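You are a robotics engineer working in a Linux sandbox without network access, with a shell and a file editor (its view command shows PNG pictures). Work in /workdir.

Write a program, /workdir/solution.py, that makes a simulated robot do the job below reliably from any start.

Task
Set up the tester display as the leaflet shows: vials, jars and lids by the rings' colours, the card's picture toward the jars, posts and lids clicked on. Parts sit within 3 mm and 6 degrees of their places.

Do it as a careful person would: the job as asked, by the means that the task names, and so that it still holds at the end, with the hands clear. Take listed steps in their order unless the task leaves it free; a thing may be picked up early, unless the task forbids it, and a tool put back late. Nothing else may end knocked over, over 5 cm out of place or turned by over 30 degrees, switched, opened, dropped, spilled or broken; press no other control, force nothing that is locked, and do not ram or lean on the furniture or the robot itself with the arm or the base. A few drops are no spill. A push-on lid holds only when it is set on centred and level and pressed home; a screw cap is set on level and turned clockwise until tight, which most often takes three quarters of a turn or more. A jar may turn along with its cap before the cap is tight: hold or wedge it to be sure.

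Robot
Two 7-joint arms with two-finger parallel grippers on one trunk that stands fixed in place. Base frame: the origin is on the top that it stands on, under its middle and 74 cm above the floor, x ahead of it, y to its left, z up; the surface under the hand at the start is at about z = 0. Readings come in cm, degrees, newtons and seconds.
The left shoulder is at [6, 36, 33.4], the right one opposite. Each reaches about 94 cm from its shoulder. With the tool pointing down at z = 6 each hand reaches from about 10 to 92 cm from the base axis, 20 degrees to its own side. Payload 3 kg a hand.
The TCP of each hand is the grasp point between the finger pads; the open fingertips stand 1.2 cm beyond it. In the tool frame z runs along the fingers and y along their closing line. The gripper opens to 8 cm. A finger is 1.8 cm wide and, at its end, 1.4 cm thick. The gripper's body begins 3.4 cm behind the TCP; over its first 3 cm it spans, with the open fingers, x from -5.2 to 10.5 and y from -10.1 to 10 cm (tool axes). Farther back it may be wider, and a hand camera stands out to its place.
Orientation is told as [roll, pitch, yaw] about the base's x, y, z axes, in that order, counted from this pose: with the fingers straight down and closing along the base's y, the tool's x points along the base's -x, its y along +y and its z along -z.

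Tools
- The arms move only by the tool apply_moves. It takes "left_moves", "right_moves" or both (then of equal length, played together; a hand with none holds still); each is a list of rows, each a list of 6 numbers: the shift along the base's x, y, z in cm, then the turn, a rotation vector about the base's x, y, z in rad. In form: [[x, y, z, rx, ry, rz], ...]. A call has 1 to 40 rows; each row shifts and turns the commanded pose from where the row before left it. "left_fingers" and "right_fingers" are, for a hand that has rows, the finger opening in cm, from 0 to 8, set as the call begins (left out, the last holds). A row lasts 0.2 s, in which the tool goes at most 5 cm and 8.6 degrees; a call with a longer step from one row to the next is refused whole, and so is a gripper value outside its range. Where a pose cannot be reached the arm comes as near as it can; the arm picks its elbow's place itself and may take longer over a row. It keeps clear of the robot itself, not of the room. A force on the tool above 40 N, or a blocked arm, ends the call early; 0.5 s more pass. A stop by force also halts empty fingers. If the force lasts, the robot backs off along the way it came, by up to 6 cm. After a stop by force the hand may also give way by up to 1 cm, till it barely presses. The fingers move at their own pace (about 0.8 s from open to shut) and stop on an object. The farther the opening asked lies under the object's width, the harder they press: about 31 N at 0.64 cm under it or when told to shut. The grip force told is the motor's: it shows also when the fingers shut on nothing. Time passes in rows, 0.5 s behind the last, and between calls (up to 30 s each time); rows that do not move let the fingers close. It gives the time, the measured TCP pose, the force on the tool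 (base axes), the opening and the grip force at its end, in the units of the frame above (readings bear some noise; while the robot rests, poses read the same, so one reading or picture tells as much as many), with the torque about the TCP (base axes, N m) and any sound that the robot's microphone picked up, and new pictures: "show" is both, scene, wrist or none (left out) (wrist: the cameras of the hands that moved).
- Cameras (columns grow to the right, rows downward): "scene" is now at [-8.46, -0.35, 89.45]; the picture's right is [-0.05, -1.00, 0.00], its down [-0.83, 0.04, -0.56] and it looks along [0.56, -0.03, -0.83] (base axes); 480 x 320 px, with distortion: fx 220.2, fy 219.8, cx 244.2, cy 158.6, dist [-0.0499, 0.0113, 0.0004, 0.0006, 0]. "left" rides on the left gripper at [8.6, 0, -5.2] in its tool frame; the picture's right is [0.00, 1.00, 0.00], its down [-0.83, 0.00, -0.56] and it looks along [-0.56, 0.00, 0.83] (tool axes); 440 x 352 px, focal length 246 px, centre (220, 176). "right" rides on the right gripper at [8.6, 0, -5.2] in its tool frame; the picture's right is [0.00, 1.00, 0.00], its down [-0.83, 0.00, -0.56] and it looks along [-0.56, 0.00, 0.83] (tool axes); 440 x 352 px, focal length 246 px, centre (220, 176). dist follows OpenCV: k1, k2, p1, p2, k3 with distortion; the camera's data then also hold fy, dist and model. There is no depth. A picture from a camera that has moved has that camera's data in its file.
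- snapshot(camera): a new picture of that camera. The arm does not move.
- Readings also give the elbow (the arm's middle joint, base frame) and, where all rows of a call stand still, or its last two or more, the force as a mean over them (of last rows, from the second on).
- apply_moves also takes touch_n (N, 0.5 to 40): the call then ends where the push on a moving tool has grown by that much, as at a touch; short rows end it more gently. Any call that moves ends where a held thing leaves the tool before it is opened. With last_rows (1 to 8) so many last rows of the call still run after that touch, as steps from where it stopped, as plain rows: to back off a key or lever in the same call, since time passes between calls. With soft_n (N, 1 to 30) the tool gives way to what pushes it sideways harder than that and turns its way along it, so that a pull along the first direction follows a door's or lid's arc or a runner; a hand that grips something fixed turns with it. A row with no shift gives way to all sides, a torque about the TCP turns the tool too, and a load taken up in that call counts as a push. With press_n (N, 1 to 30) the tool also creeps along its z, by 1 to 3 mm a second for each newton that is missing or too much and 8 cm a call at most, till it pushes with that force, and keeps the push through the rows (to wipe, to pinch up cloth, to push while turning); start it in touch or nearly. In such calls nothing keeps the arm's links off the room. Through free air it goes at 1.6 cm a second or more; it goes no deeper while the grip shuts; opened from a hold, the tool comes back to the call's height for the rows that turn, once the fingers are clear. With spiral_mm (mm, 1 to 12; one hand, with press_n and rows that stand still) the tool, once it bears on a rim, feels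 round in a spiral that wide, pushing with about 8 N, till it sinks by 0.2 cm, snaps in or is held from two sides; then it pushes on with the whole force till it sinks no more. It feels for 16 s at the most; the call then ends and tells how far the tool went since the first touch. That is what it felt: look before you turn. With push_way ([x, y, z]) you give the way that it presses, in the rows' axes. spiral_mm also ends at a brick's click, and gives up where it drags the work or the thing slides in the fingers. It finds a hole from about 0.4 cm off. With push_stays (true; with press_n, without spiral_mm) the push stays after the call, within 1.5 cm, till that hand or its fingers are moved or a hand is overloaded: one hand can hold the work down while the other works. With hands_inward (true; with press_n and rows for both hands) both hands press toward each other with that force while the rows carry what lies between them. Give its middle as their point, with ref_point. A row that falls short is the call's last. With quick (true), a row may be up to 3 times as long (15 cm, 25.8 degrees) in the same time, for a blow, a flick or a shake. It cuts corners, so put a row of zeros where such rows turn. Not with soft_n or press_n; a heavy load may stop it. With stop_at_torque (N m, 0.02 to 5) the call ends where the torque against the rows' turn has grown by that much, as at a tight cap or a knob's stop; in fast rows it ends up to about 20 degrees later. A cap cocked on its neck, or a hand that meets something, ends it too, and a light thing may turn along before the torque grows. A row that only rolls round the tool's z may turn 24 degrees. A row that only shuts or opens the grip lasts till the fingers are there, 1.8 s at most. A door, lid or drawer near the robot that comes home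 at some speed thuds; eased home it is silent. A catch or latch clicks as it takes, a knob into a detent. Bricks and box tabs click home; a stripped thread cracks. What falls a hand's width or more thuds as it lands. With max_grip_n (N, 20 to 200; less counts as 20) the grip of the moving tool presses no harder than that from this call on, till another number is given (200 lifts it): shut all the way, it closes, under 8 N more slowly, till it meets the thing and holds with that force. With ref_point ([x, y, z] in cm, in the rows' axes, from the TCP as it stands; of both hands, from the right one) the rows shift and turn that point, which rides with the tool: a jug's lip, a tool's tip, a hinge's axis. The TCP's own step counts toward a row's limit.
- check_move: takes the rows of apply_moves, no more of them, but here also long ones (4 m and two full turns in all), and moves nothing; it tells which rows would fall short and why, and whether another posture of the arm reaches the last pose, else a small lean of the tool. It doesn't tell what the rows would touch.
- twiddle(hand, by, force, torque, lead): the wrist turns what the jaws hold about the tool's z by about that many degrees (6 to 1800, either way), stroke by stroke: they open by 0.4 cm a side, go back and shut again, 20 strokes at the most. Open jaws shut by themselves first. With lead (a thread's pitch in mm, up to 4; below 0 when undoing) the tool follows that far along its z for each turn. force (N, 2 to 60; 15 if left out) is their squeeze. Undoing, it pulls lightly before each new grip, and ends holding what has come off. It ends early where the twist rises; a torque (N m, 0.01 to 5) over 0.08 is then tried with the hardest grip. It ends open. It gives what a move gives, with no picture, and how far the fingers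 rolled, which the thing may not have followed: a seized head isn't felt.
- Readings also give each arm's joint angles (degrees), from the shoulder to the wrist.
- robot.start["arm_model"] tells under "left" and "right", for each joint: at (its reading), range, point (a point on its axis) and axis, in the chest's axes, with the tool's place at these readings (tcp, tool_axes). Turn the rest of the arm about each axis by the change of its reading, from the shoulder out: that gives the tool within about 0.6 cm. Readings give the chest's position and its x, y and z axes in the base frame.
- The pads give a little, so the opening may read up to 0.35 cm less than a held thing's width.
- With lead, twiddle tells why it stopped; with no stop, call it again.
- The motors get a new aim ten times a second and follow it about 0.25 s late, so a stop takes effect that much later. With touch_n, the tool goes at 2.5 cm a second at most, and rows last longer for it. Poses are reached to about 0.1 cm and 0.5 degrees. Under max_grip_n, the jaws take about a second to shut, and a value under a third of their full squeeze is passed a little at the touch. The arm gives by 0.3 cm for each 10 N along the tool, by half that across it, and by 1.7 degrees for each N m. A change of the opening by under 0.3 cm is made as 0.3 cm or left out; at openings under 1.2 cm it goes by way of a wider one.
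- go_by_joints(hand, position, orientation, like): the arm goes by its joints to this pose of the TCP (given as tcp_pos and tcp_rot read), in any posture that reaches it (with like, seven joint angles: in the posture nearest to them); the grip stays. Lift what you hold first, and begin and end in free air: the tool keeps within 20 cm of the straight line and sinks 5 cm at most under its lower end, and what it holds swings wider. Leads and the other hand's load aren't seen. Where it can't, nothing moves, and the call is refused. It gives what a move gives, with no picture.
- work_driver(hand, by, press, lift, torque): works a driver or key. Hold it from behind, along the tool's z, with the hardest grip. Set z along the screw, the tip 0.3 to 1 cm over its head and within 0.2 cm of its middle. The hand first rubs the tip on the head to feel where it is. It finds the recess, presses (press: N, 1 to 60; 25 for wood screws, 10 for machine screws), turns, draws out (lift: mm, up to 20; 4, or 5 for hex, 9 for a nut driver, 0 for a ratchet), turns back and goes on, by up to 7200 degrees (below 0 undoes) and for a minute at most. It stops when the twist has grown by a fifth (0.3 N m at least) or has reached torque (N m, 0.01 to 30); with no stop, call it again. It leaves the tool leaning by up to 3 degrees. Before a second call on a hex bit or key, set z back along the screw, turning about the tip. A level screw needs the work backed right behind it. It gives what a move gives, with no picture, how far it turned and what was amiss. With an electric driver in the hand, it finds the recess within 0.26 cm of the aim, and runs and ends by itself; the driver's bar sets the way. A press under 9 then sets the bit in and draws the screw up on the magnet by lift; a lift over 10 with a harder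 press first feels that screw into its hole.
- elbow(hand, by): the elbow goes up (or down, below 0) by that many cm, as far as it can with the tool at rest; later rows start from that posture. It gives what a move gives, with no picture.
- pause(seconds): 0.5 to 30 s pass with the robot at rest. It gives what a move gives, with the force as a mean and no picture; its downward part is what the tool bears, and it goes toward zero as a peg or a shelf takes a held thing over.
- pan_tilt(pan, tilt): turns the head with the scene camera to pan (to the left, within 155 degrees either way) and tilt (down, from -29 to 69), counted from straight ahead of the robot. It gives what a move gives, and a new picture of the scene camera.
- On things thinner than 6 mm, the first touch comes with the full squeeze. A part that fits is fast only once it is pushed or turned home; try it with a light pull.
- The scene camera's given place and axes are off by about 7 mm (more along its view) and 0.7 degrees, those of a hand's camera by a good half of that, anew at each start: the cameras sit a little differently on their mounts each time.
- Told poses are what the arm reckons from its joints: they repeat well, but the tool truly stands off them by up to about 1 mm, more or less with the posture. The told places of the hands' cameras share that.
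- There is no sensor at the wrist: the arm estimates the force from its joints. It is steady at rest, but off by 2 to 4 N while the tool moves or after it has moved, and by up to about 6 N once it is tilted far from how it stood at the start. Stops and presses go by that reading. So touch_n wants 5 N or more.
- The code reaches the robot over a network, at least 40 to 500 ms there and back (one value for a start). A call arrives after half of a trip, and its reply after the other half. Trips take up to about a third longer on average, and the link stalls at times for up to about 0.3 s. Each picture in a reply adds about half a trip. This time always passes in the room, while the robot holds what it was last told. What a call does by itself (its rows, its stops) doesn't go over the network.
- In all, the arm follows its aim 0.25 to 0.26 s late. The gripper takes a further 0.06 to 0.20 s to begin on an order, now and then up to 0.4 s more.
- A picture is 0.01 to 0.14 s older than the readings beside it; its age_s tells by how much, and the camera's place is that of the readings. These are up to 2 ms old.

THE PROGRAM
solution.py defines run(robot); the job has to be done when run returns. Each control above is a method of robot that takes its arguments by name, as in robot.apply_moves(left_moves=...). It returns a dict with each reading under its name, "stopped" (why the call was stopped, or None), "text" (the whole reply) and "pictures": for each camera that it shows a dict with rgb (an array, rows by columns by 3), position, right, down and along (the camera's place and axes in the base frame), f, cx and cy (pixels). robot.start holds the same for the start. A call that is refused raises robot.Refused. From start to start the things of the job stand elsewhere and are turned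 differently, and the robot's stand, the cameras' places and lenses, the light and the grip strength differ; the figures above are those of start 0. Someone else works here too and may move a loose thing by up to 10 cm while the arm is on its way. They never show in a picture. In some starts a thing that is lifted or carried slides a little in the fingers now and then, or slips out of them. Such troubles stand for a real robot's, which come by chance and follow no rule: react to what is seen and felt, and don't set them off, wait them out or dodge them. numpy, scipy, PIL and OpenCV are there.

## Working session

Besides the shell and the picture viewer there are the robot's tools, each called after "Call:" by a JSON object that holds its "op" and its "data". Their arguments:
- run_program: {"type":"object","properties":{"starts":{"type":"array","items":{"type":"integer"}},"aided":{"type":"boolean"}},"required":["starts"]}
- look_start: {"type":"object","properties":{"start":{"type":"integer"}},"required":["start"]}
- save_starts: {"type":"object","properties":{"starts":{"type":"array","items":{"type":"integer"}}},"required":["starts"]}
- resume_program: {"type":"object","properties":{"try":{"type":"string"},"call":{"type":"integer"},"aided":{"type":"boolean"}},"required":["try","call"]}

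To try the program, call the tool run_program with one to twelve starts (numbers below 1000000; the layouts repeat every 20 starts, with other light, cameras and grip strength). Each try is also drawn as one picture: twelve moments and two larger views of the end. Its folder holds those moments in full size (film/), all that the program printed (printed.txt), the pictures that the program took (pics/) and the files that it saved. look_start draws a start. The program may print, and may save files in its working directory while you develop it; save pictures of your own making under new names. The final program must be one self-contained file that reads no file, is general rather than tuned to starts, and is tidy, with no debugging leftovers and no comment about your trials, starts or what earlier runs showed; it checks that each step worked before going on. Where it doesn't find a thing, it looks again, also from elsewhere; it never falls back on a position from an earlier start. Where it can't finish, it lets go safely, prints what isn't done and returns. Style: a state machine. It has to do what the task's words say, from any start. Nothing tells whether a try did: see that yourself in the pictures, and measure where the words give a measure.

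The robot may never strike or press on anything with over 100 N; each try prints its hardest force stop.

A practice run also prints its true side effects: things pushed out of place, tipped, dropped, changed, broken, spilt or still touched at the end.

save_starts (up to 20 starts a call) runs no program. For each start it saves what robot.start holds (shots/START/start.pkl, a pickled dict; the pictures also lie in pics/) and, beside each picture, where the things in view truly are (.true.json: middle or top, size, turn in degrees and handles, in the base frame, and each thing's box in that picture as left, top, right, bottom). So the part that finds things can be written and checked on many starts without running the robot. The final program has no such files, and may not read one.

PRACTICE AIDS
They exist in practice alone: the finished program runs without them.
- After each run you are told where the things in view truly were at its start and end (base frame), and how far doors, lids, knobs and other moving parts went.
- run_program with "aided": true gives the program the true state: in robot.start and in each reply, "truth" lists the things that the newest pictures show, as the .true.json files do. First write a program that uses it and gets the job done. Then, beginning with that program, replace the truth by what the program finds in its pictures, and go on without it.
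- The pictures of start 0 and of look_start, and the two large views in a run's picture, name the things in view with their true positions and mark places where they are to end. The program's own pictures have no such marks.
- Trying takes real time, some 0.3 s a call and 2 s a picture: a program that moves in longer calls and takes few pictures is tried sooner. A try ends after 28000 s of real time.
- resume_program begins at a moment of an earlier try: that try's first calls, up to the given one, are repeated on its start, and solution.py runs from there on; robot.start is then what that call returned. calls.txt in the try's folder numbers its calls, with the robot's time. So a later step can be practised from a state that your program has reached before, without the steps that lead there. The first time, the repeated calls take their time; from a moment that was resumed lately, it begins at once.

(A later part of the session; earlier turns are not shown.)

```bash
cd /workdir; wc -l dev/*.py; cat dev/build.sh; cat dev/p1_geom.py dev/p2_parts.py
```

```text
     9 dev/col.py
    19 dev/e1.py
    34 dev/e2.py
    28 dev/e3.py
    44 dev/e4.py
    31 dev/e5.py
    35 dev/e6.py
    39 dev/lib.py
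    48 dev/meas0.py
    74 dev/meas1.py
    26 dev/meas2.py
    19 dev/mont.py
   242 dev/p1_geom.py
    83 dev/p2_parts.py
   291 dev/p3_vision.py
   179 dev/p4_arm.py
   230 dev/p5_world.py
   140 dev/p6_plan.py
   398 dev/p7_job.py
    11 dev/t_box.py
     8 dev/t_feat.py
    18 dev/t_fit.py
    29 dev/t_parts.py
    20 dev/t_scene.py
   120 dev/tail.py
    49 dev/xlib.py
  2224 total
#!/bin/bash
# usage: build.sh [final] [extra python line]
cd /workdir
if [ "$1" = final ]; then cat dev/p[0-9]_*.py > solution.py; else cat dev/p[0-9]_*.py dev/tail.py > solution.py; echo "$1" >> solution.py; fi
python3 -m pyflakes solution.py 2>/dev/null | head; python3 -c "import ast;ast.parse(open('solution.py').read())"; wc -l solution.py
"""Sets up the tester display in the leaflet's order: posts, riser, card, vials, jars, lids.

Lengths are in cm and angles in degrees. A pose is a 4 x 4 matrix in the base frame. A part's
own frame has its origin in the middle of its underside, z up and x along its length.
"""
from dataclasses import dataclass

import cv2
import numpy as np
from scipy.optimize import least_squares, linear_sum_assignment
from scipy.spatial.transform import Rotation

# ------------------------------------------------------------------------------------ poses

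UP = np.array([0.0, 0.0, 1.0])
TOOL_DOWN = np.diag([-1.0, 1.0, -1.0])


def turn(axis, degrees):
    return Rotation.from_euler(axis, degrees, degrees=True).as_matrix()


def pose_of(position=(0, 0, 0), axes=None):
    pose = np.eye(4)
    pose[:3, 3] = position
    if axes is not None:
        pose[:3, :3] = axes
    return pose


def upright(x, y, z, yaw=0.0):
    return pose_of((x, y, z), turn("z", yaw))


def inverse(pose):
    axes = pose[:3, :3].T
    return pose_of(-axes @ pose[:3, 3], axes)


def apply(pose, points):
    return np.asarray(points, float) @ pose[:3, :3].T + pose[:3, 3]


def shifted(pose, shift):
    return pose_of(pose[:3, 3] + shift, pose[:3, :3])


def nudged(pose, twist):
    """The pose shifted by twist[:3] and turned about its origin by twist[3:] (radians)."""
    return pose_of(pose[:3, 3] + twist[:3], cv2.Rodrigues(np.array(twist[3:], float))[0] @ pose[:3, :3])


def twist_between(start, end):
    spin = Rotation.from_matrix(end[:3, :3] @ start[:3, :3].T).as_rotvec()
    return np.concatenate([end[:3, 3] - start[:3, 3], spin])


def covariance_of(spreads, axes=np.eye(3)):
    """The covariance of a twist from its spreads: three shifts and three turns (degrees) along `axes`."""
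    frame = np.kron(np.eye(2), axes)
    return frame @ np.diag(np.square([*spreads[:3], *np.radians(spreads[3:])])) @ frame.T


def yaw_of(pose):
    return float(np.degrees(np.arctan2(pose[1, 0], pose[0, 0])))


def tilt_of(pose):
    return float(np.degrees(np.arccos(np.clip(pose[2, 2], -1, 1))))


def wrap(angle, period=360.0):
    return (angle + period / 2) % period - period / 2


def unit(vectors):
    vectors = np.asarray(vectors, float)
    return vectors / np.maximum(np.linalg.norm(vectors, axis=-1, keepdims=True), 1e-9)


def tool_axes(heading, lean=0.0):
    """Fingers down, the camera looking toward `heading`, the hand leaning to the camera's side."""
    return turn("z", heading) @ turn("y", -lean) @ TOOL_DOWN


# ----------------------------------------------------------------------------------- solids


class Box:
    def __init__(self, paint, x, y, z):
        self.paint = paint
        self.low, self.high = np.array([x, y, z], float).T
        self.middle, self.half = (self.low + self.high) / 2, (self.high - self.low) / 2

    def hit(self, eye, rays):
        """How far along each ray the solid is met (inf if not), and on which face."""
        safe = np.where(np.abs(rays) < 1e-9, 1e-9, rays)
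        first, second = (self.low - eye) / safe, (self.high - eye) / safe
        entries = np.minimum(first, second)
        near, far = entries.max(axis=1), np.maximum(first, second).min(axis=1)
        return np.where((near < far) & (near > 0), near, np.inf), entries.argmax(axis=1)

    def distance(self, points):
        beyond = np.abs(points - self.middle) - self.half
        return np.linalg.norm(np.maximum(beyond, 0), axis=-1) + np.minimum(beyond.max(axis=-1), 0)

    def edges(self, eye, spacing):
        """Points along the lines that may show in a picture, and the lines' directions."""
        points, tangents = [], []
        for axis in range(3):
            along = spread(self.half[axis], spacing)
            for first in (-1, 1):
                for second in (-1, 1):
                    corner = self.middle + np.roll([0, first, second], axis) * self.half
                    points.append(corner + np.outer(along, np.eye(3)[axis]))
                    tangents.append(np.tile(np.eye(3)[axis], (len(along), 1)))
        return np.vstack(points), np.vstack(tangents)


class Tube:
    """An upright cylinder, hollow if it has a bore."""

    def __init__(self, paint, radius, z, bore=0.0, at=(0.0, 0.0)):
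        self.paint, self.radius, self.bore = paint, radius, bore
        self.low, self.high = np.array([*np.subtract(at, radius), z[0]]), np.array([*np.add(at, radius), z[1]])
        self.middle, self.half = (self.low + self.high) / 2, (self.high - self.low) / 2

    def hit(self, eye, rays):
        eye = eye - self.middle
        square = np.maximum((rays[:, :2] ** 2).sum(axis=1), 1e-12)
        closest = -(rays[:, :2] @ eye[:2]) / square
        miss = eye[:2] @ eye[:2] - square * closest ** 2
        hits = []
        for radius, side in ((self.radius, -1), (self.bore, 1)):
            reach = closest + side * np.sqrt(np.maximum(radius ** 2 - miss, 0) / square)
            met = (miss < radius ** 2 - 1e-9) & (np.abs(eye[2] + reach * rays[:, 2]) <= self.half[2])
            hits.append(np.where(met & (reach > 0), reach, np.inf))
        rise = np.where(np.abs(rays[:, 2]) < 1e-9, 1e-9, rays[:, 2])
        reach = (-np.sign(rise) * self.half[2] - eye[2]) / rise
        off = np.linalg.norm(eye[:2] + reach[:, None] * rays[:, :2], axis=1)
        hits.append(np.where((off <= self.radius) & (off >= self.bore) & (reach > 0), reach, np.inf))
        return np.min(hits, axis=0), np.argmin(hits, axis=0)

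    def distance(self, points):
        offset = points - self.middle
        beyond = np.stack([np.linalg.norm(offset[..., :2], axis=-1) - self.radius,
                           np.abs(offset[..., 2]) - self.half[2]], axis=-1)
        return np.linalg.norm(np.maximum(beyond, 0), axis=-1) + np.minimum(beyond.max(axis=-1), 0)

    def edges(self, eye, spacing):
        points, tangents = [], []
        for radius in (self.radius, self.bore) if self.bore else (self.radius,):
            angle = np.linspace(0, 2 * np.pi, max(10, int(2 * np.pi * radius / spacing)), endpoint=False)
            outward = np.stack([np.cos(angle), np.sin(angle), 0 * angle], axis=1)
            for side in (-1, 1):
                points.append(self.middle + radius * outward + side * self.half[2] * UP)
                tangents.append(np.cross(UP, outward))
        toward = (eye - self.middle)[:2]
        if np.hypot(*toward) > self.radius:
            along = spread(self.half[2], spacing)
            for side in (-1, 1):
                angle = np.arctan2(toward[1], toward[0]) + side * np.arccos(self.radius / np.hypot(*toward))
                flank = self.middle + self.radius * np.array([np.cos(angle), np.sin(angle), 0])
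                points.append(flank + np.outer(along, UP))
                tangents.append(np.tile(UP, (len(along), 1)))
        return np.vstack(points), np.vstack(tangents)


class Slanted:
    """A solid that is set at a pose of its own within its body."""

    def __init__(self, solid, pose):
        self.solid, self.pose, self.back, self.paint = solid, pose, inverse(pose), solid.paint

    def hit(self, eye, rays):
        return self.solid.hit(apply(self.back, eye), rays @ self.pose[:3, :3])

    def distance(self, points):
        return self.solid.distance(apply(self.back, points))

    def edges(self, eye, spacing):
        points, tangents = self.solid.edges(apply(self.back, eye), spacing)
        return apply(self.pose, points), tangents @ self.pose[:3, :3].T


def spread(half, spacing):
    count = max(1, int(round(2 * half / spacing)))
    return ((np.arange(count) + 0.5) / count * 2 - 1) * half


class Shape:
    """A rigid body made of solids.

    `symmetry` is the turn about z that maps it onto itself (0: any). `cue` is a plainer shape to
    search for in its stead, and `ground` the paint that surrounds it, if that is known.
    """

    def __init__(self, solids, symmetry=360, cue=None, ground=None):
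        self.solids, self.symmetry, self.cue, self.ground = solids, symmetry, cue or self, ground
        self.skin = self.edges(np.array([50.0, 0, 0]), 0.5)[0]
        self.middle = (self.skin.min(axis=0) + self.skin.max(axis=0)) / 2
        self.half = self.skin.max(axis=0) - self.middle
        self.radius = np.linalg.norm(self.half)
        self.templates = {}

    def edges(self, eye, spacing):
        points, tangents = zip(*(solid.edges(eye, spacing) for solid in self.solids))
        return np.vstack(points), np.vstack(tangents)

    def cast(self, eye, rays):
        """Per ray: how far the body is, which solid is met (-1: none), and whether on its top."""
        reach, face = np.array([solid.hit(eye, rays) for solid in self.solids]).transpose(1, 0, 2)
        index, each = reach.argmin(axis=0), np.arange(len(rays))
        return reach[index, each], np.where(np.isfinite(reach[index, each]), index, -1), face[index, each] == 2

    def distance(self, points):
        return min(solid.distance(points).min() for solid in self.solids)

    def nearest_alike(self, pose, other):
        """Of the poses that look just like `pose`, the one that is nearest to `other`."""
        axes = pose[:3, :3].T @ other[:3, :3]
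        spin = np.degrees(np.arctan2(axes[1, 0] - axes[0, 1], axes[0, 0] + axes[1, 1]))
        return pose @ upright(0, 0, 0, spin - wrap(spin, self.symmetry) if self.symmetry else spin)

    def separation(self, pose, other):
        """How far any point of the body moves at most between two poses."""
        moves = apply(self.nearest_alike(pose, other), self.skin) - apply(other, self.skin)
        return np.linalg.norm(moves, axis=1).max()


def gap_between(shape, pose, other, other_pose, enough=4.0):
    """The clearance between two bodies, exact only where it is less than `enough`."""
    gap = enough
    for first, second, relative in ((shape, other, inverse(other_pose) @ pose),
                                    (other, shape, inverse(pose) @ other_pose)):
        if np.linalg.norm(apply(relative, first.middle) - second.middle) > first.radius + second.radius + enough:
            break
        points = apply(relative, first.skin)
        points = points[np.all(np.abs(points - second.middle) < second.half + enough, axis=1)]
        if len(points):
            gap = min(gap, second.distance(points))
    return gap


# ------------------------------------------------------------------------ the kit and the hand

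COLOURS = ("pink", "teal", "orange", "purple")
BOARD_TOP = 0.6                     # the parts stand on the table or on boards this thick
PLINTH_TOP, RISER_TOP, SLOT_FLOOR, JAR_SHOULDER = 1.4, 2.8, 6.2, 2.4
COLUMNS = (-8.7, -2.9, 2.9, 8.7)    # rings and collars, along the plinth
RING_ROW, RISER_ROW, POST_ROW, POST_SPAN = -5.5, 1.4, 7.1, 7.0


def both_ways(half):
    return -half, half


def plinth_shape(ring_colours):
    solids = [Box("white", both_ways(12.18), both_ways(8.78), (0, PLINTH_TOP))]
    for x, colour in zip(COLUMNS, ring_colours):
        solids.append(Tube(colour, 2.25, (PLINTH_TOP, 2.17), bore=2.02, at=(x, RING_ROW)))
    for side in (-1, 1):
        solids.append(Tube("steel", 0.37, (PLINTH_TOP, 2.55), at=(side * 5.8, RISER_ROW)))
        for offset in (-0.6, 0.6):
            solids.append(Tube("steel", 0.22, (PLINTH_TOP, 2.33), at=(side * POST_SPAN + offset, POST_ROW)))
    return Shape(solids, cue=Shape(solids[:1], 180))


def post_shape():
    return Shape([Box("grey", both_ways(1.3), both_ways(0.9), (0, 8.0)),
                  Box("black", both_ways(1.305), both_ways(0.29), (SLOT_FLOOR, 8.005))], 180)


def riser_shape():
    collars = [Tube("white", 1.47, (RISER_TOP, 4.0), bore=1.24, at=(x, 0)) for x in COLUMNS]
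    cue = Shape([Tube("steel", 1.47, (RISER_TOP, 4.0), at=(x, 0)) for x in COLUMNS], 180, ground="wood")
    return Shape([Box("wood", both_ways(10.8), both_ways(2.2), (0, RISER_TOP)), *collars], 180, cue)


def card_shape():
    """Both faces alike; its pose is turned so that the picture is on the side of -y."""
    return Shape([Box("white", both_ways(10.0), both_ways(0.195), (0, 8.4)),
                  Box("print", both_ways(9.99), both_ways(0.2), (2.4, 8.39)),
                  Box("pale", both_ways(9.99), both_ways(0.2), (-0.005, 2.4))], 180)


def vial_shape(colour):
    return Shape([Tube(colour, 1.1, (0, 1.72)), Tube("white", 1.11, (1.72, 3.57)),
                  Tube(colour, 1.1, (3.57, 4.25)), Tube(colour, 0.72, (4.25, 6.28))], 0)


def jar_shape(colour):
    return Shape([Tube(colour, 1.87, (0, JAR_SHOULDER)), Tube(colour, 1.55, (JAR_SHOULDER, 3.1)),
                  Tube("white", 1.37, (3.1, 3.13))], 0)


def lid_shape(colour):
    return Shape([Tube(colour, 1.88, (0, 1.28)), Tube("white", 0.9, (1.28, 1.3))], 0)


def leaflet_shape():
    """The leaflet on its stand, facing -y."""
    sheet = Slanted(Box("white", both_ways(20.8), (0, 30.0), (-0.2, 0)), pose_of(axes=turn("x", 60)))
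    return Shape([sheet, Box("white", both_ways(20.8), (0, 19.0), (0, 0.2))])


def fingers_shape(opening):
    solids = []
    for side in (-1, 1):
        for half, inner, outer, z in ((0.9, 0.0, 1.4, (-0.8, 1.2)), (0.95, 0.3, 2.0, (-1.7, -0.8)),
                                      (1.05, 0.9, 2.7, (-3.7, -1.7))):
            y = sorted((side * (opening / 2 + inner), side * (opening / 2 + outer)))
            solids.append(Box("grey", both_ways(half), y, z))
    return Shape(solids)


HAND_BODY = Shape([
    Box("white", both_ways(2.1), both_ways(10.3), (-7.0, -3.6)),
    Box("white", both_ways(3.1), both_ways(10.3), (-10.5, -7.0)),
    Box("grey", (-5.25, -2.0), both_ways(1.7), (-8.0, -4.2)),
    Box("grey", (7.5, 11.2), both_ways(1.6), (-8.0, -4.2)),
    Box("grey", (2.0, 7.5), both_ways(0.7), (-10.0, -6.4)),
    Tube("white", 9.0, (-15.0, -10.5)),
    Tube("white", 5.5, (-30.0, -15.0))])
CAMERA_IN_TOOL = pose_of((8.6, 0, -5.2), np.array([[0, 1, 0], [-0.828, 0, -0.5608], [-0.5608, 0, 0.828]]).T)
```

```bash
cd /workdir; cat dev/p3_vision.py dev/p4_arm.py
```

```text
# ----------------------------------------------------------------------------------- vision

CHANNELS = (*COLOURS, "coloured", "wood", "neutral", "light")


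def look_of(paint, on_top):
    """What a painted face is expected to show in a view's channels."""
    top, side = {"white": (1.0, 0.3), "grey": (0.3, -0.5), "black": (-1.3, -1.3), "steel": (0.2, 0.2),
                 "wood": (0.3, -0.5), **dict.fromkeys(COLOURS, (0.2, -0.2))}.get(paint, (0.0, 0.0))
    blends = {None: {"wood": 0.4, "neutral": 0.6}, "print": {"teal": 0.45, "neutral": 0.55},
              "pale": {"teal": 0.22, "wood": 0.2, "neutral": 0.58}}
    shares = blends.get(paint, {paint if paint in CHANNELS else "neutral": 1.0})
    return [shares.get(channel, 0.0) for channel in CHANNELS[:-1]] + [top if on_top else side]


def ramp(value, start, end):
    return np.clip((value - start) / (end - start), 0, 1)


def white_balance(rgb):
    """Channel gains that turn the prevailing colour of a picture, that of the table, into grey."""
    pixels = rgb[rgb.shape[0] // 12:rgb.shape[0] * 2 // 3].reshape(-1, 3).astype(float)
    pixels = pixels[(pixels.max(axis=1) < 235) & (pixels.min(axis=1) > 25)]
    tints = np.log(pixels) - np.log(pixels).mean(axis=1, keepdims=True)
    tint = np.median(tints, axis=0)
    for reach in (0.2, 0.12, 0.08):
        off = np.linalg.norm(tints - tint, axis=1)
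        tint = np.median(tints[off <= max(reach, np.percentile(off, 10))], axis=0)
    return np.exp(tint.max() - tint)


class View:
    """A picture, the camera's pose, and for each pixel how much it looks like each paint."""

    def __init__(self, picture, gains, mount=None):
        rgb, self.focal = np.asarray(picture["rgb"], np.uint8), picture["f"]
        self.centre = np.array([picture["cx"], picture["cy"]]) - 0.5
        if picture.get("dist") is not None:
            ideal = np.array([[self.focal, 0, self.centre[0]], [0, self.focal, self.centre[1]], [0, 0, 1]])
            lens = ideal.copy()
            lens[1, 1] = picture.get("fy", self.focal)
            rgb = cv2.undistort(rgb, lens, np.asarray(picture["dist"], float), None, ideal)
        axes = Rotation.from_matrix(np.array([picture[key] for key in ("right", "down", "along")]).T)
        self.told = pose_of(picture["position"], axes.as_matrix())
        self.pose = self.told if mount is None else self.told @ mount
        self.size = np.array(rgb.shape[1::-1])
        self.linear = (rgb.astype(np.float32) / 255) ** 2
        self.channels, self.yellow = self.classify(cv2.GaussianBlur(rgb.astype(np.float32) / 255, (0, 0), 0.6), gains)
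        self.blurred, self.blockers = {}, []

    @staticmethod
    def classify(rgb, gains):
        rgb = rgb * gains.astype(np.float32)
        rgb = np.minimum(rgb, max(1.0, float(gains.max()) * 0.9))
        hue = cv2.cvtColor(rgb, cv2.COLOR_RGB2HSV)[..., 0]
        strength = np.ptp(rgb, axis=2) / (rgb.max(axis=2) + 0.04)

        def tint(middle, width, faint):
            return ramp(np.abs(wrap(hue - middle)), 1.7 * width, width) * ramp(strength, faint, faint + 0.2)

        warm = tint(28, 13, 0.2)
        deep = ramp((rgb[..., 0] - rgb[..., 1]) / (rgb[..., 0] + 0.04), 0.31, 0.42)
        colours = [tint(338, 16, 0.12), tint(168, 25, 0.12), warm * deep, tint(272, 22, 0.1)]
        light = np.log(rgb.mean(axis=2) + 0.05)
        channels = [*colours, np.max(colours, axis=0), warm * (1 - deep), ramp(strength, 0.42, 0.17), light]
        return np.stack(channels, axis=-1).astype(np.float32), tint(50, 5, 0.55)

    @property
    def eye(self):
        return self.pose[:3, 3]

    def project(self, points):
        local = (points - self.eye) @ self.pose[:3, :3]
        return local[..., :2] / np.maximum(local[..., 2:], 1e-3) * self.focal + self.centre

    def on_level(self, pixels, z):
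        """Where the rays through these pixels meet the height z."""
        rays = np.column_stack([(pixels - self.centre) / self.focal, np.ones(len(pixels))]) @ self.pose[:3, :3].T
        return self.eye + rays * ((z - self.eye[2]) / np.minimum(rays[:, 2], -1e-3))[:, None]

    def inside(self, pixels, margin=3):
        return np.all((pixels > margin) & (pixels < self.size - 1 - margin), axis=-1)

    def channels_at(self, pixels, blur=0):
        if blur not in self.blurred:
            self.blurred[blur] = cv2.blur(self.channels, (2 * blur + 1, 2 * blur + 1))
        pixels = np.clip(pixels + 0.5, 0, self.size - 1).astype(np.int32)
        return self.blurred[blur].reshape(-1, len(CHANNELS)).take(pixels[..., 1] * self.size[0] + pixels[..., 0], axis=0)

    def near_paint(self, points, paint, pixels):
        size = 2 * int(pixels) + 1
        mask = cv2.dilate((self.channels[..., CHANNELS.index(paint)] > 0.5).astype(np.uint8), np.ones((size, size)))
        column, row = np.rint(self.project(points)).astype(int).T
        return mask[row, column] > 0

    def may_hide(self, shape, pose, bodies):
        """Those of the bodies, and of the view's own blockers, that are in line with a shape."""
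        def cone(shape, pose):
            toward = apply(pose, shape.middle) - self.eye
            return unit(toward), np.arcsin(min(1.0, (shape.radius + 1) / np.linalg.norm(toward)))

        axis, width = cone(shape, pose)
        bodies = [(body, *cone(*body)) for body in [*self.blockers, *bodies]]
        return [body for body, toward, wide in bodies if toward @ axis > np.cos(min(np.pi, width + wide))]

    def hidden(self, points, blockers):
        hidden = np.zeros(len(points), bool)
        rays, reach = unit(points - self.eye), np.linalg.norm(points - self.eye, axis=1)
        for shape, pose in blockers:
            toward = apply(pose, shape.middle) - self.eye
            near = toward @ toward - (rays @ toward) ** 2 < shape.radius ** 2
            if near.any():
                met = shape.cast(apply(inverse(pose), self.eye), rays[near] @ pose[:3, :3])[0]
                hidden[near] |= met < reach[near] - 0.25
        return hidden


@dataclass
class Outline:
    """Points on the lines that a shape shows to an eye, in the shape's frame."""
    points: np.ndarray
    across: np.ndarray      # unit vectors across the lines, square to the line of sight
    step: np.ndarray        # the change in the channels that is expected along `across`
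    paints: np.ndarray      # the channel of the paint on either side, -1 beside the shape
    matters: np.ndarray     # less than 1 for faint or foreshortened lines

    def only(self, keep):
        return Outline(*(values[keep] for values in vars(self).values()))


def outline_of(shape, eye, spacing, blur):
    points, tangents = shape.edges(eye, spacing)
    reach = np.linalg.norm(points - eye, axis=1)
    across = np.cross(unit(points - eye), tangents)
    across, length = unit(across), np.linalg.norm(across, axis=1)
    looks = np.array([[look_of(paint, on_top) for on_top in (False, True)]
                      for paint in [solid.paint for solid in shape.solids] + [shape.ground]])

    def beside(offset):
        met, index, on_top = shape.cast(eye, unit(points + offset * across - eye))
        return met - reach, looks[index, on_top.astype(int)], index

    (first_off, first, _), (second_off, second, _) = beside(0.015), beside(-0.015)
    shows = (np.minimum(np.abs(first_off), np.abs(second_off)) < 0.3) & (np.maximum(first_off, second_off) > -0.1)
    points, across, reach, sharp = points[shows], across[shows], reach[shows], (first - second)[shows]
    (_, first, first_index), (_, second, second_index) = beside(blur), beside(-blur)
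    step = first - second
    strength = (step ** 2).sum(axis=1)
    paints = np.column_stack([np.where(index < 0, -1, look[:, :-1].argmax(axis=1))
                              for look, index in ((first, first_index), (second, second_index))])
    outline = Outline(points, across, step, paints, np.minimum(strength, 1) * length[shows])
    return outline.only((strength > 0.12) & (outline.matters > 0.03) & ((sharp * step).sum(axis=1) > 0.5 * strength))


def evidence(step, measured):
    """How well measured changes across lines agree with the expected ones, 1 at best."""
    return np.clip(np.einsum("...c,...c", unit(step).astype(np.float32), measured) / 0.6, -0.5, 1)


@dataclass
class Match:
    pose: np.ndarray
    quality: float = 0.0        # the share of the outline in view that the picture bears out
    in_view: float = 0.0        # the share of the outline that is in the picture and not hidden
    covariance: np.ndarray = None

    @property
    def score(self):
        return self.quality * min(1.0, 0.25 + self.in_view / 1.2)


def find_edges(view, outline, pose, reach):
    """Looks across the outline for edges: their offsets in pixels, their weights, the normals."""
    points = apply(pose, outline.points)
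    pixels = view.project(points)
    normals = unit(view.project(points + 0.01 * outline.across @ pose[:3, :3].T) - pixels)
    offsets = np.arange(-reach - 1.5, reach + 1.6, 0.5)
    line = pixels[:, None] + normals[:, None] * offsets[:, None]
    along = normals[:, None, ::-1] * [0.8, -0.8]
    profile = sum(cv2.remap(view.linear, (line + k * along).astype(np.float32), None, cv2.INTER_CUBIC,
                            borderMode=cv2.BORDER_REPLICATE) for k in (-1, 0, 1)) / 3
    slope = np.linalg.norm(profile[:, 2:] - profile[:, :-2], axis=2)
    before, middle, after = slope[:, 1:-3], slope[:, 2:-2], slope[:, 3:-1]
    level = np.linalg.norm(profile[:, 6:] + profile[:, :-6], axis=2) / 2 + 0.02
    channels = view.channels_at(line)
    agrees = evidence(outline.step[:, None], channels[:, 6:] - channels[:, :-6])
    weight = (middle >= before) & (middle > after)
    weight = weight * ramp(middle / level, 0.03, 0.2) * ramp(agrees, 0.0, 0.4)
    best = (weight * np.exp(-(offsets[3:-3] / (reach + 0.5)) ** 2)).argmax(axis=1)
    at = np.arange(len(best)), best
    bend = np.minimum(before[at] - 2 * middle[at] + after[at], -1e-9)
    return offsets[3:-3][best] + np.clip(0.25 * (before[at] - after[at]) / bend, -0.3, 0.3), weight[at], normals


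def visible_outline(view, shape, pose, blockers):
    """The part of a shape's outline that the view should show, and its share of the whole."""
    pixel = max(np.linalg.norm(apply(pose, shape.middle) - view.eye), 8.0) / view.focal
    whole = outline_of(shape, apply(inverse(pose), view.eye), 3 * pixel, 1.3 * pixel)
    points, across = apply(pose, whole.points), 2.5 * pixel * whole.across @ pose[:3, :3].T
    shows = view.inside(view.project(points))
    shows &= ~view.hidden(points + across, blockers) & ~view.hidden(points - across, blockers)
    return whole.only(shows), shows.mean() if len(shows) else 0.0


def fit(view, shape, pose, doubt, blockers=(), reaches=(5, 3, 2, 1.5, 1.5)):
    """Moves a shape, within the covariance `doubt`, until its outline lies on the picture's edges."""
    anchor, stiffness = pose, np.linalg.inv(doubt)
    blockers = view.may_hide(shape, pose, blockers)
    for reach in reaches:
        outline, in_view = visible_outline(view, shape, pose, blockers)
        if len(outline.points) < 12:
            return Match(pose)
        offsets, weights, normals = find_edges(view, outline, pose, reach)
        points = apply(pose, outline.points)
        pixels = view.project(points)
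        shifts = np.column_stack([((view.project(points + 1e-4 * axis) - pixels) * normals).sum(axis=1) / 1e-4
                                  for axis in np.eye(3)])
        jacobian = np.hstack([shifts, np.cross(points - pose[:3, 3], shifts)])
        trust = weights * outline.matters
        trust = trust / 0.3 ** 2 / max(1.0, np.sqrt(trust.sum() / 10))
        twist, pull = np.zeros(6), stiffness @ twist_between(pose, anchor)
        for slack in np.geomspace(reach, max(0.5, reach / 4), 5):
            robust = trust / (1 + ((offsets - jacobian @ twist) / slack) ** 2) ** 2
            covariance = np.linalg.inv(jacobian.T @ (jacobian * robust[:, None]) + stiffness)
            twist = covariance @ (jacobian.T @ (robust * offsets) + pull)
        pose = nudged(pose, twist)
    on_edge = np.minimum(2 * weights, 1) * ramp(np.abs(offsets - jacobian @ twist), 1.3, 0.6)
    pinning = outline.matters[:, None] * outline.across ** 2
    pinned = ((on_edge @ pinning + 1) / (pinning.sum(axis=0) + 1))[shape.half.argmax()]
    sides = view.channels_at(pixels[:, None] + normals[:, None] * np.array([1.5, -1.5])[:, None])
    shown = np.take_along_axis(sides, outline.paints[..., None], axis=2)[..., 0]
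    painted = min(np.mean(shown[outline.paints == paint]) + 2.0 / np.sum(outline.paints == paint)
                  for paint in np.unique(outline.paints[outline.paints >= 0]))
    quality = np.average(on_edge, weights=outline.matters) * ramp(painted, 0.0, 0.4) * ramp(pinned, -0.2, 0.5)
    return Match(pose, quality, in_view, covariance)


def template_of(shape, eye, slack):
    """A thinned outline for searching, kept for eyes that look from about the same direction."""
    toward = eye - shape.middle
    key = (round(np.degrees(np.arctan2(toward[1], toward[0])) / 15), round(np.log(slack) * 3),
           round(np.degrees(np.arccos(unit(toward)[2])) / 8), round(np.log(np.linalg.norm(toward)) * 4))
    if key not in shape.templates:
        outline = outline_of(shape, eye, slack, 0.7 * slack)
        draw = np.random.default_rng(0).random(len(outline.matters)) ** (1 / outline.matters)
        shape.templates[key] = outline.only(np.argsort(-draw)[:96])
    return shape.templates[key]


def grid(middle, radius, step, height):
    line = np.arange(-radius, radius + step / 2, step)
    x, y = np.meshgrid(line, line)
    return np.stack([x + middle[0], y + middle[1], 0 * x + height], axis=-1)[np.hypot(x, y) <= radius + step]


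def search(view, shape, rest, middle, radius, paint=None, count=4):
    """The likeliest poses of a shape that rests as in `rest`, turned anyhow, within `radius` of `middle`."""
    shape = shape.cue
    centre = apply(rest, shape.middle)
    rest = shifted(rest, -centre * [1, 1, 0])
    distance = np.linalg.norm(view.eye - [middle[0], middle[1], centre[2]])
    slack = max(2 * distance / view.focal, shape.radius / 14)
    spots = grid(middle, radius, 1.4 * slack, centre[2])
    spots = spots[view.inside(view.project(spots))]
    if paint is not None:
        spots = spots[view.near_paint(spots, paint, shape.half[:2].max() * view.focal / distance)]
    period = shape.symmetry if tilt_of(rest) < 45 else 360
    span = np.linalg.norm(apply(rest, shape.skin)[:, :2], axis=1).max()
    yaws = np.linspace(0, period, max(1, int(np.radians(period) * span / slack / 1.2)), endpoint=False)
    tiles = np.floor(spots[:, :2] / (0.3 * distance))
    found = []
    for tile in np.unique(tiles, axis=0):
        for yaw in yaws:
            origins, turned = spots[(tiles == tile).all(axis=1)] * [1, 1, 0], upright(0, 0, 0, yaw) @ rest
            template = template_of(shape, apply(inverse(turned), view.eye - origins.mean(axis=0)), slack)
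            points, across = apply(turned, template.points), slack * template.across @ turned[:3, :3].T
            total, blur = np.zeros(len(origins)), int(0.8 * slack * view.focal / np.linalg.norm(view.eye - origins[0]))
            for stage, keep in ((slice(0, 16), 20 + len(origins) // 8), (slice(16, 48), 10), (slice(48, 96), 2)):
                ahead, behind = (view.project(origins[:, None] + points[stage] + side * across[stage]) for side in (1, -1))
                agrees = evidence(template.step[stage], view.channels_at(ahead, blur) - view.channels_at(behind, blur))
                total = total + np.where(view.inside(ahead), agrees, 0.15).sum(axis=1)
                best = np.argsort(-total)[:keep]
                origins, total = origins[best], total[best]
            found += [(score / max(len(points), 24), shifted(turned, origin)) for score, origin in zip(total, origins)]
    poses = []
    for _, pose in sorted(found, key=lambda entry: -entry[0]):
        if len(poses) < count and all(shape.separation(pose, other) > 4 * slack for other in poses):
            poses.append(pose)
    return poses


# ------------------------------------------------------------------------------------- arms

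FLYING_HEIGHT = 34.0                # above everything on the table
GIVE_PER_NEWTON = (0.015, 0.015, 0.03)


class Trouble(Exception):
    """A step did not work out."""


def heading_of(tool):
    return float(np.degrees(np.arctan2(-tool[0, 1], tool[1, 1])))


class Arm:
    """One arm: its kinematics, its latest readings and its plain moves."""

    def __init__(self, robot, name):
        self.robot, self.name = robot, name
        model = robot.start["arm_model"][name]
        chest = pose_of(robot.start["chest position"], np.array(robot.start["chest axes"]).T)
        self.zero, self.limits = np.array(model["at"]), np.array(model["range"])
        self.axes, self.points = unit(model["axis"]) @ chest[:3, :3].T, apply(chest, model["point"])
        self.tool = chest @ pose_of(model["tcp"], Rotation.from_matrix(np.array(model["tool_axes"]).T).as_matrix())
        self.shoulder = self.points[1]
        self.gains, self.mount = np.ones(3), np.eye(4)
        self.held = self.hold = None        # the thing in the fingers, and its pose in the tool's frame
        self.parked, self.heard = False, []
        self.read(robot.start)

    def read(self, reply):
        def reading(key):
            return np.array(reply[f"{self.name}_{key}"], float)

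        self.pose = pose_of(reading("tcp_pos"), turn("xyz", reading("tcp_rot")) @ TOOL_DOWN)
        self.joints, self.force, self.gap = reading("joint angles"), reading("wrist_force"), float(reading("finger_gap"))
        if reply.get("heard"):
            self.heard.append(reply["heard"])
        if self.held:
            self.held.pose = self.pose @ self.hold
        return reply

    def forward(self, joints):
        """The tool's pose at these joint angles, and each joint's axis and a point on it."""
        moved, axes, points = np.eye(4), [], []
        for axis, point, angle in zip(self.axes, self.points, np.radians(joints - self.zero)):
            axes.append(moved[:3, :3] @ axis)
            points.append(apply(moved, point))
            spin = cv2.Rodrigues(axis * angle)[0]
            moved = moved @ pose_of(point - spin @ point, spin)
        return moved @ self.tool, np.array(axes), np.array(points)

    def bearing_of(self, tool):
        wrist = apply(tool, (0, 0, -20)) - self.shoulder
        return float(np.degrees(np.arctan2(wrist[1], wrist[0])))

    def solve(self, goal):
        """The joint angles that reach a tool pose with the elbow up, or None."""
        joints = np.array([self.bearing_of(goal) * self.axes[0, 2], 15, 0, 115, 0, 55, 0])
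        joints[6] = (heading_of(goal) - heading_of(self.forward(joints)[0])) * np.sign(self.axes[6, 2])
        moving = [0, 1, 3, 4, 5, 6]
        for _ in range(20):
            tool, axes, points = self.forward(joints)
            error = twist_between(tool, goal) * [1, 1, 1, 30, 30, 30]
            if np.abs(error).max() < 0.1:
                joints[6] = wrap(joints[6] - self.limits[6].mean()) + self.limits[6].mean()
                return joints if self.leeway(joints) > 0 else None
            jacobian = np.hstack([np.cross(axes, tool[:3, 3] - points), 30 * axes])[moving].T
            step = np.linalg.solve(jacobian.T @ jacobian + np.eye(6), jacobian.T @ error)
            joints[moving] += np.degrees(step) / max(1.0, np.abs(step).max() / 0.5)
        return None

    def leeway(self, joints):
        """By how many degrees a posture stays off the joints' limits and off the stretched arm."""
        return min((joints - self.limits[:, 0]).min() - 3, (self.limits[:, 1] - joints).min() - 3, joints[3] - 35)

    def swing(self, start, goal):
        """The change of heading from the tool's present pose to a goal that keeps the wrist in range."""
        change, joints = wrap(heading_of(goal) - heading_of(start)), self.solve(goal)
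        if joints is None:
            return change
        likely = self.bearing_of(goal) - self.bearing_of(start) + (joints[6] - self.joints[6]) * np.sign(self.axes[6, 2])
        return likely + wrap(change - likely)

    def line(self, start, goal, step=4.0, angle=8.0):
        """Tool poses from `start` to `goal`, at most `step` cm and `angle` degrees apart."""
        swing = self.swing(start, goal)
        rest = twist_between(start, pose_of(goal[:3, 3], turn("z", -swing) @ goal[:3, :3]))
        count = int(max(np.linalg.norm(rest[:3]) / step, (abs(swing) + np.degrees(np.linalg.norm(rest[3:]))) / angle)) + 1
        return [nudged(nudged(start, share * rest), [0, 0, 0, 0, 0, share * np.radians(swing)])
                for share in np.linspace(0, 1, count + 1)]

    def play(self, rows, fingers=None, **options):
        if fingers is not None:
            options[f"{self.name}_fingers"] = float(np.clip(fingers, 0, 8))
        self.parked = False
        for first in range(0, len(rows), 40):
            batch = [[float(value) for value in row] for row in rows[first:first + 40]]
            reply = self.read(self.robot.apply_moves(**{f"{self.name}_moves": batch}, **options))
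            if reply["stopped"]:
                break
        return reply

    def steer(self, goal, step=4.0, **options):
        poses = self.line(self.pose, goal, step)
        return self.play([twist_between(*pair) for pair in zip(poses, poses[1:])], **options)

    def miss(self, goal):
        twist = twist_between(self.pose, goal)
        return np.linalg.norm(twist[:3]) + 10 * np.linalg.norm(twist[3:])

    def glide(self, goal, step=4.0, **options):
        """Goes straight to a pose through free air."""
        for _ in range(2):
            reply = self.steer(goal, step, **options)
            if reply["stopped"]:
                raise Trouble(f"the {self.name} hand was stopped: {reply['stopped']}")
            if self.miss(goal) < 0.5:
                return
        raise Trouble(f"the {self.name} hand does not reach its goal")

    def settle(self, goal, point):
        """Works off the servo's dead band, so that a point of the tool's frame is just where the goal has it."""
        for _ in range(4):
            if np.linalg.norm((apply(goal, point) - apply(self.pose, point))[:2]) < 0.03 and self.miss(goal) < 0.2:
                return
            self.glide(goal)

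    def rise(self, height, step=4.0):
        if self.pose[2, 3] < height - 0.5:
            self.glide(self.within_reach(self.pose, height), step)

    def within_reach(self, tool, height):
        """The tool pose at another height, drawn toward the middle of the arm's range if need be."""
        tool = shifted(tool, (height - tool[2, 3]) * UP)
        outward = (tool[:3, 3] - self.shoulder) * [1, 1, 0]
        poses = [shifted(tool, share * (55 * unit(outward) - outward)) for share in np.linspace(0, 0.6, 7)]
        return next((pose for pose in poses if self.solve(pose) is not None), tool)

    def fly(self, goal):
        """Takes the empty hand over everything to above a goal, and the elbow up."""
        self.rise(FLYING_HEIGHT)
        above = self.within_reach(goal, max(FLYING_HEIGHT, goal[2, 3]))
        joints = self.solve(above)
        if joints is None:
            raise Trouble(f"the {self.name} hand has no posture for its goal")
        orientation = Rotation.from_matrix(above[:3, :3] @ TOOL_DOWN).as_euler("xyz", degrees=True)
        self.parked = False
        self.read(self.robot.go_by_joints(hand=self.name, position=above[:3, 3].tolist(),
                                          orientation=orientation.tolist(), like=joints.tolist()))

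    def park(self):
        """Swings the arm out to its own side."""
        if not self.parked:
            bearing = 35 * np.sign(self.shoulder[1])
            place = self.shoulder * [1, 1, 0] + turn("z", bearing) @ [44, 0, 42]
            self.fly(pose_of(place, tool_axes(bearing)))
            self.parked = True

    def set_fingers(self, opening):
        self.play([np.zeros(6)], fingers=opening)

    def touch_down(self, goal, newtons=7.0, step=0.25):
        """Goes toward a pose until it touches something; tells whether it did."""
        return bool(self.steer(goal, step, touch_n=newtons)["stopped"])

    def unload(self, free):
        """Takes back the push that the arm still exerts beyond the reading `free`."""
        self.play([np.concatenate([(self.force - free) * GIVE_PER_NEWTON, np.zeros(3)])])

    def picture(self):
        return self.robot.snapshot(camera=self.name)["pictures"][self.name]

    def view(self, picture=None):
        view = View(picture or self.picture(), self.gains, self.mount)
        view.blockers = [(fingers_shape(self.gap), self.pose)]
        return view
```

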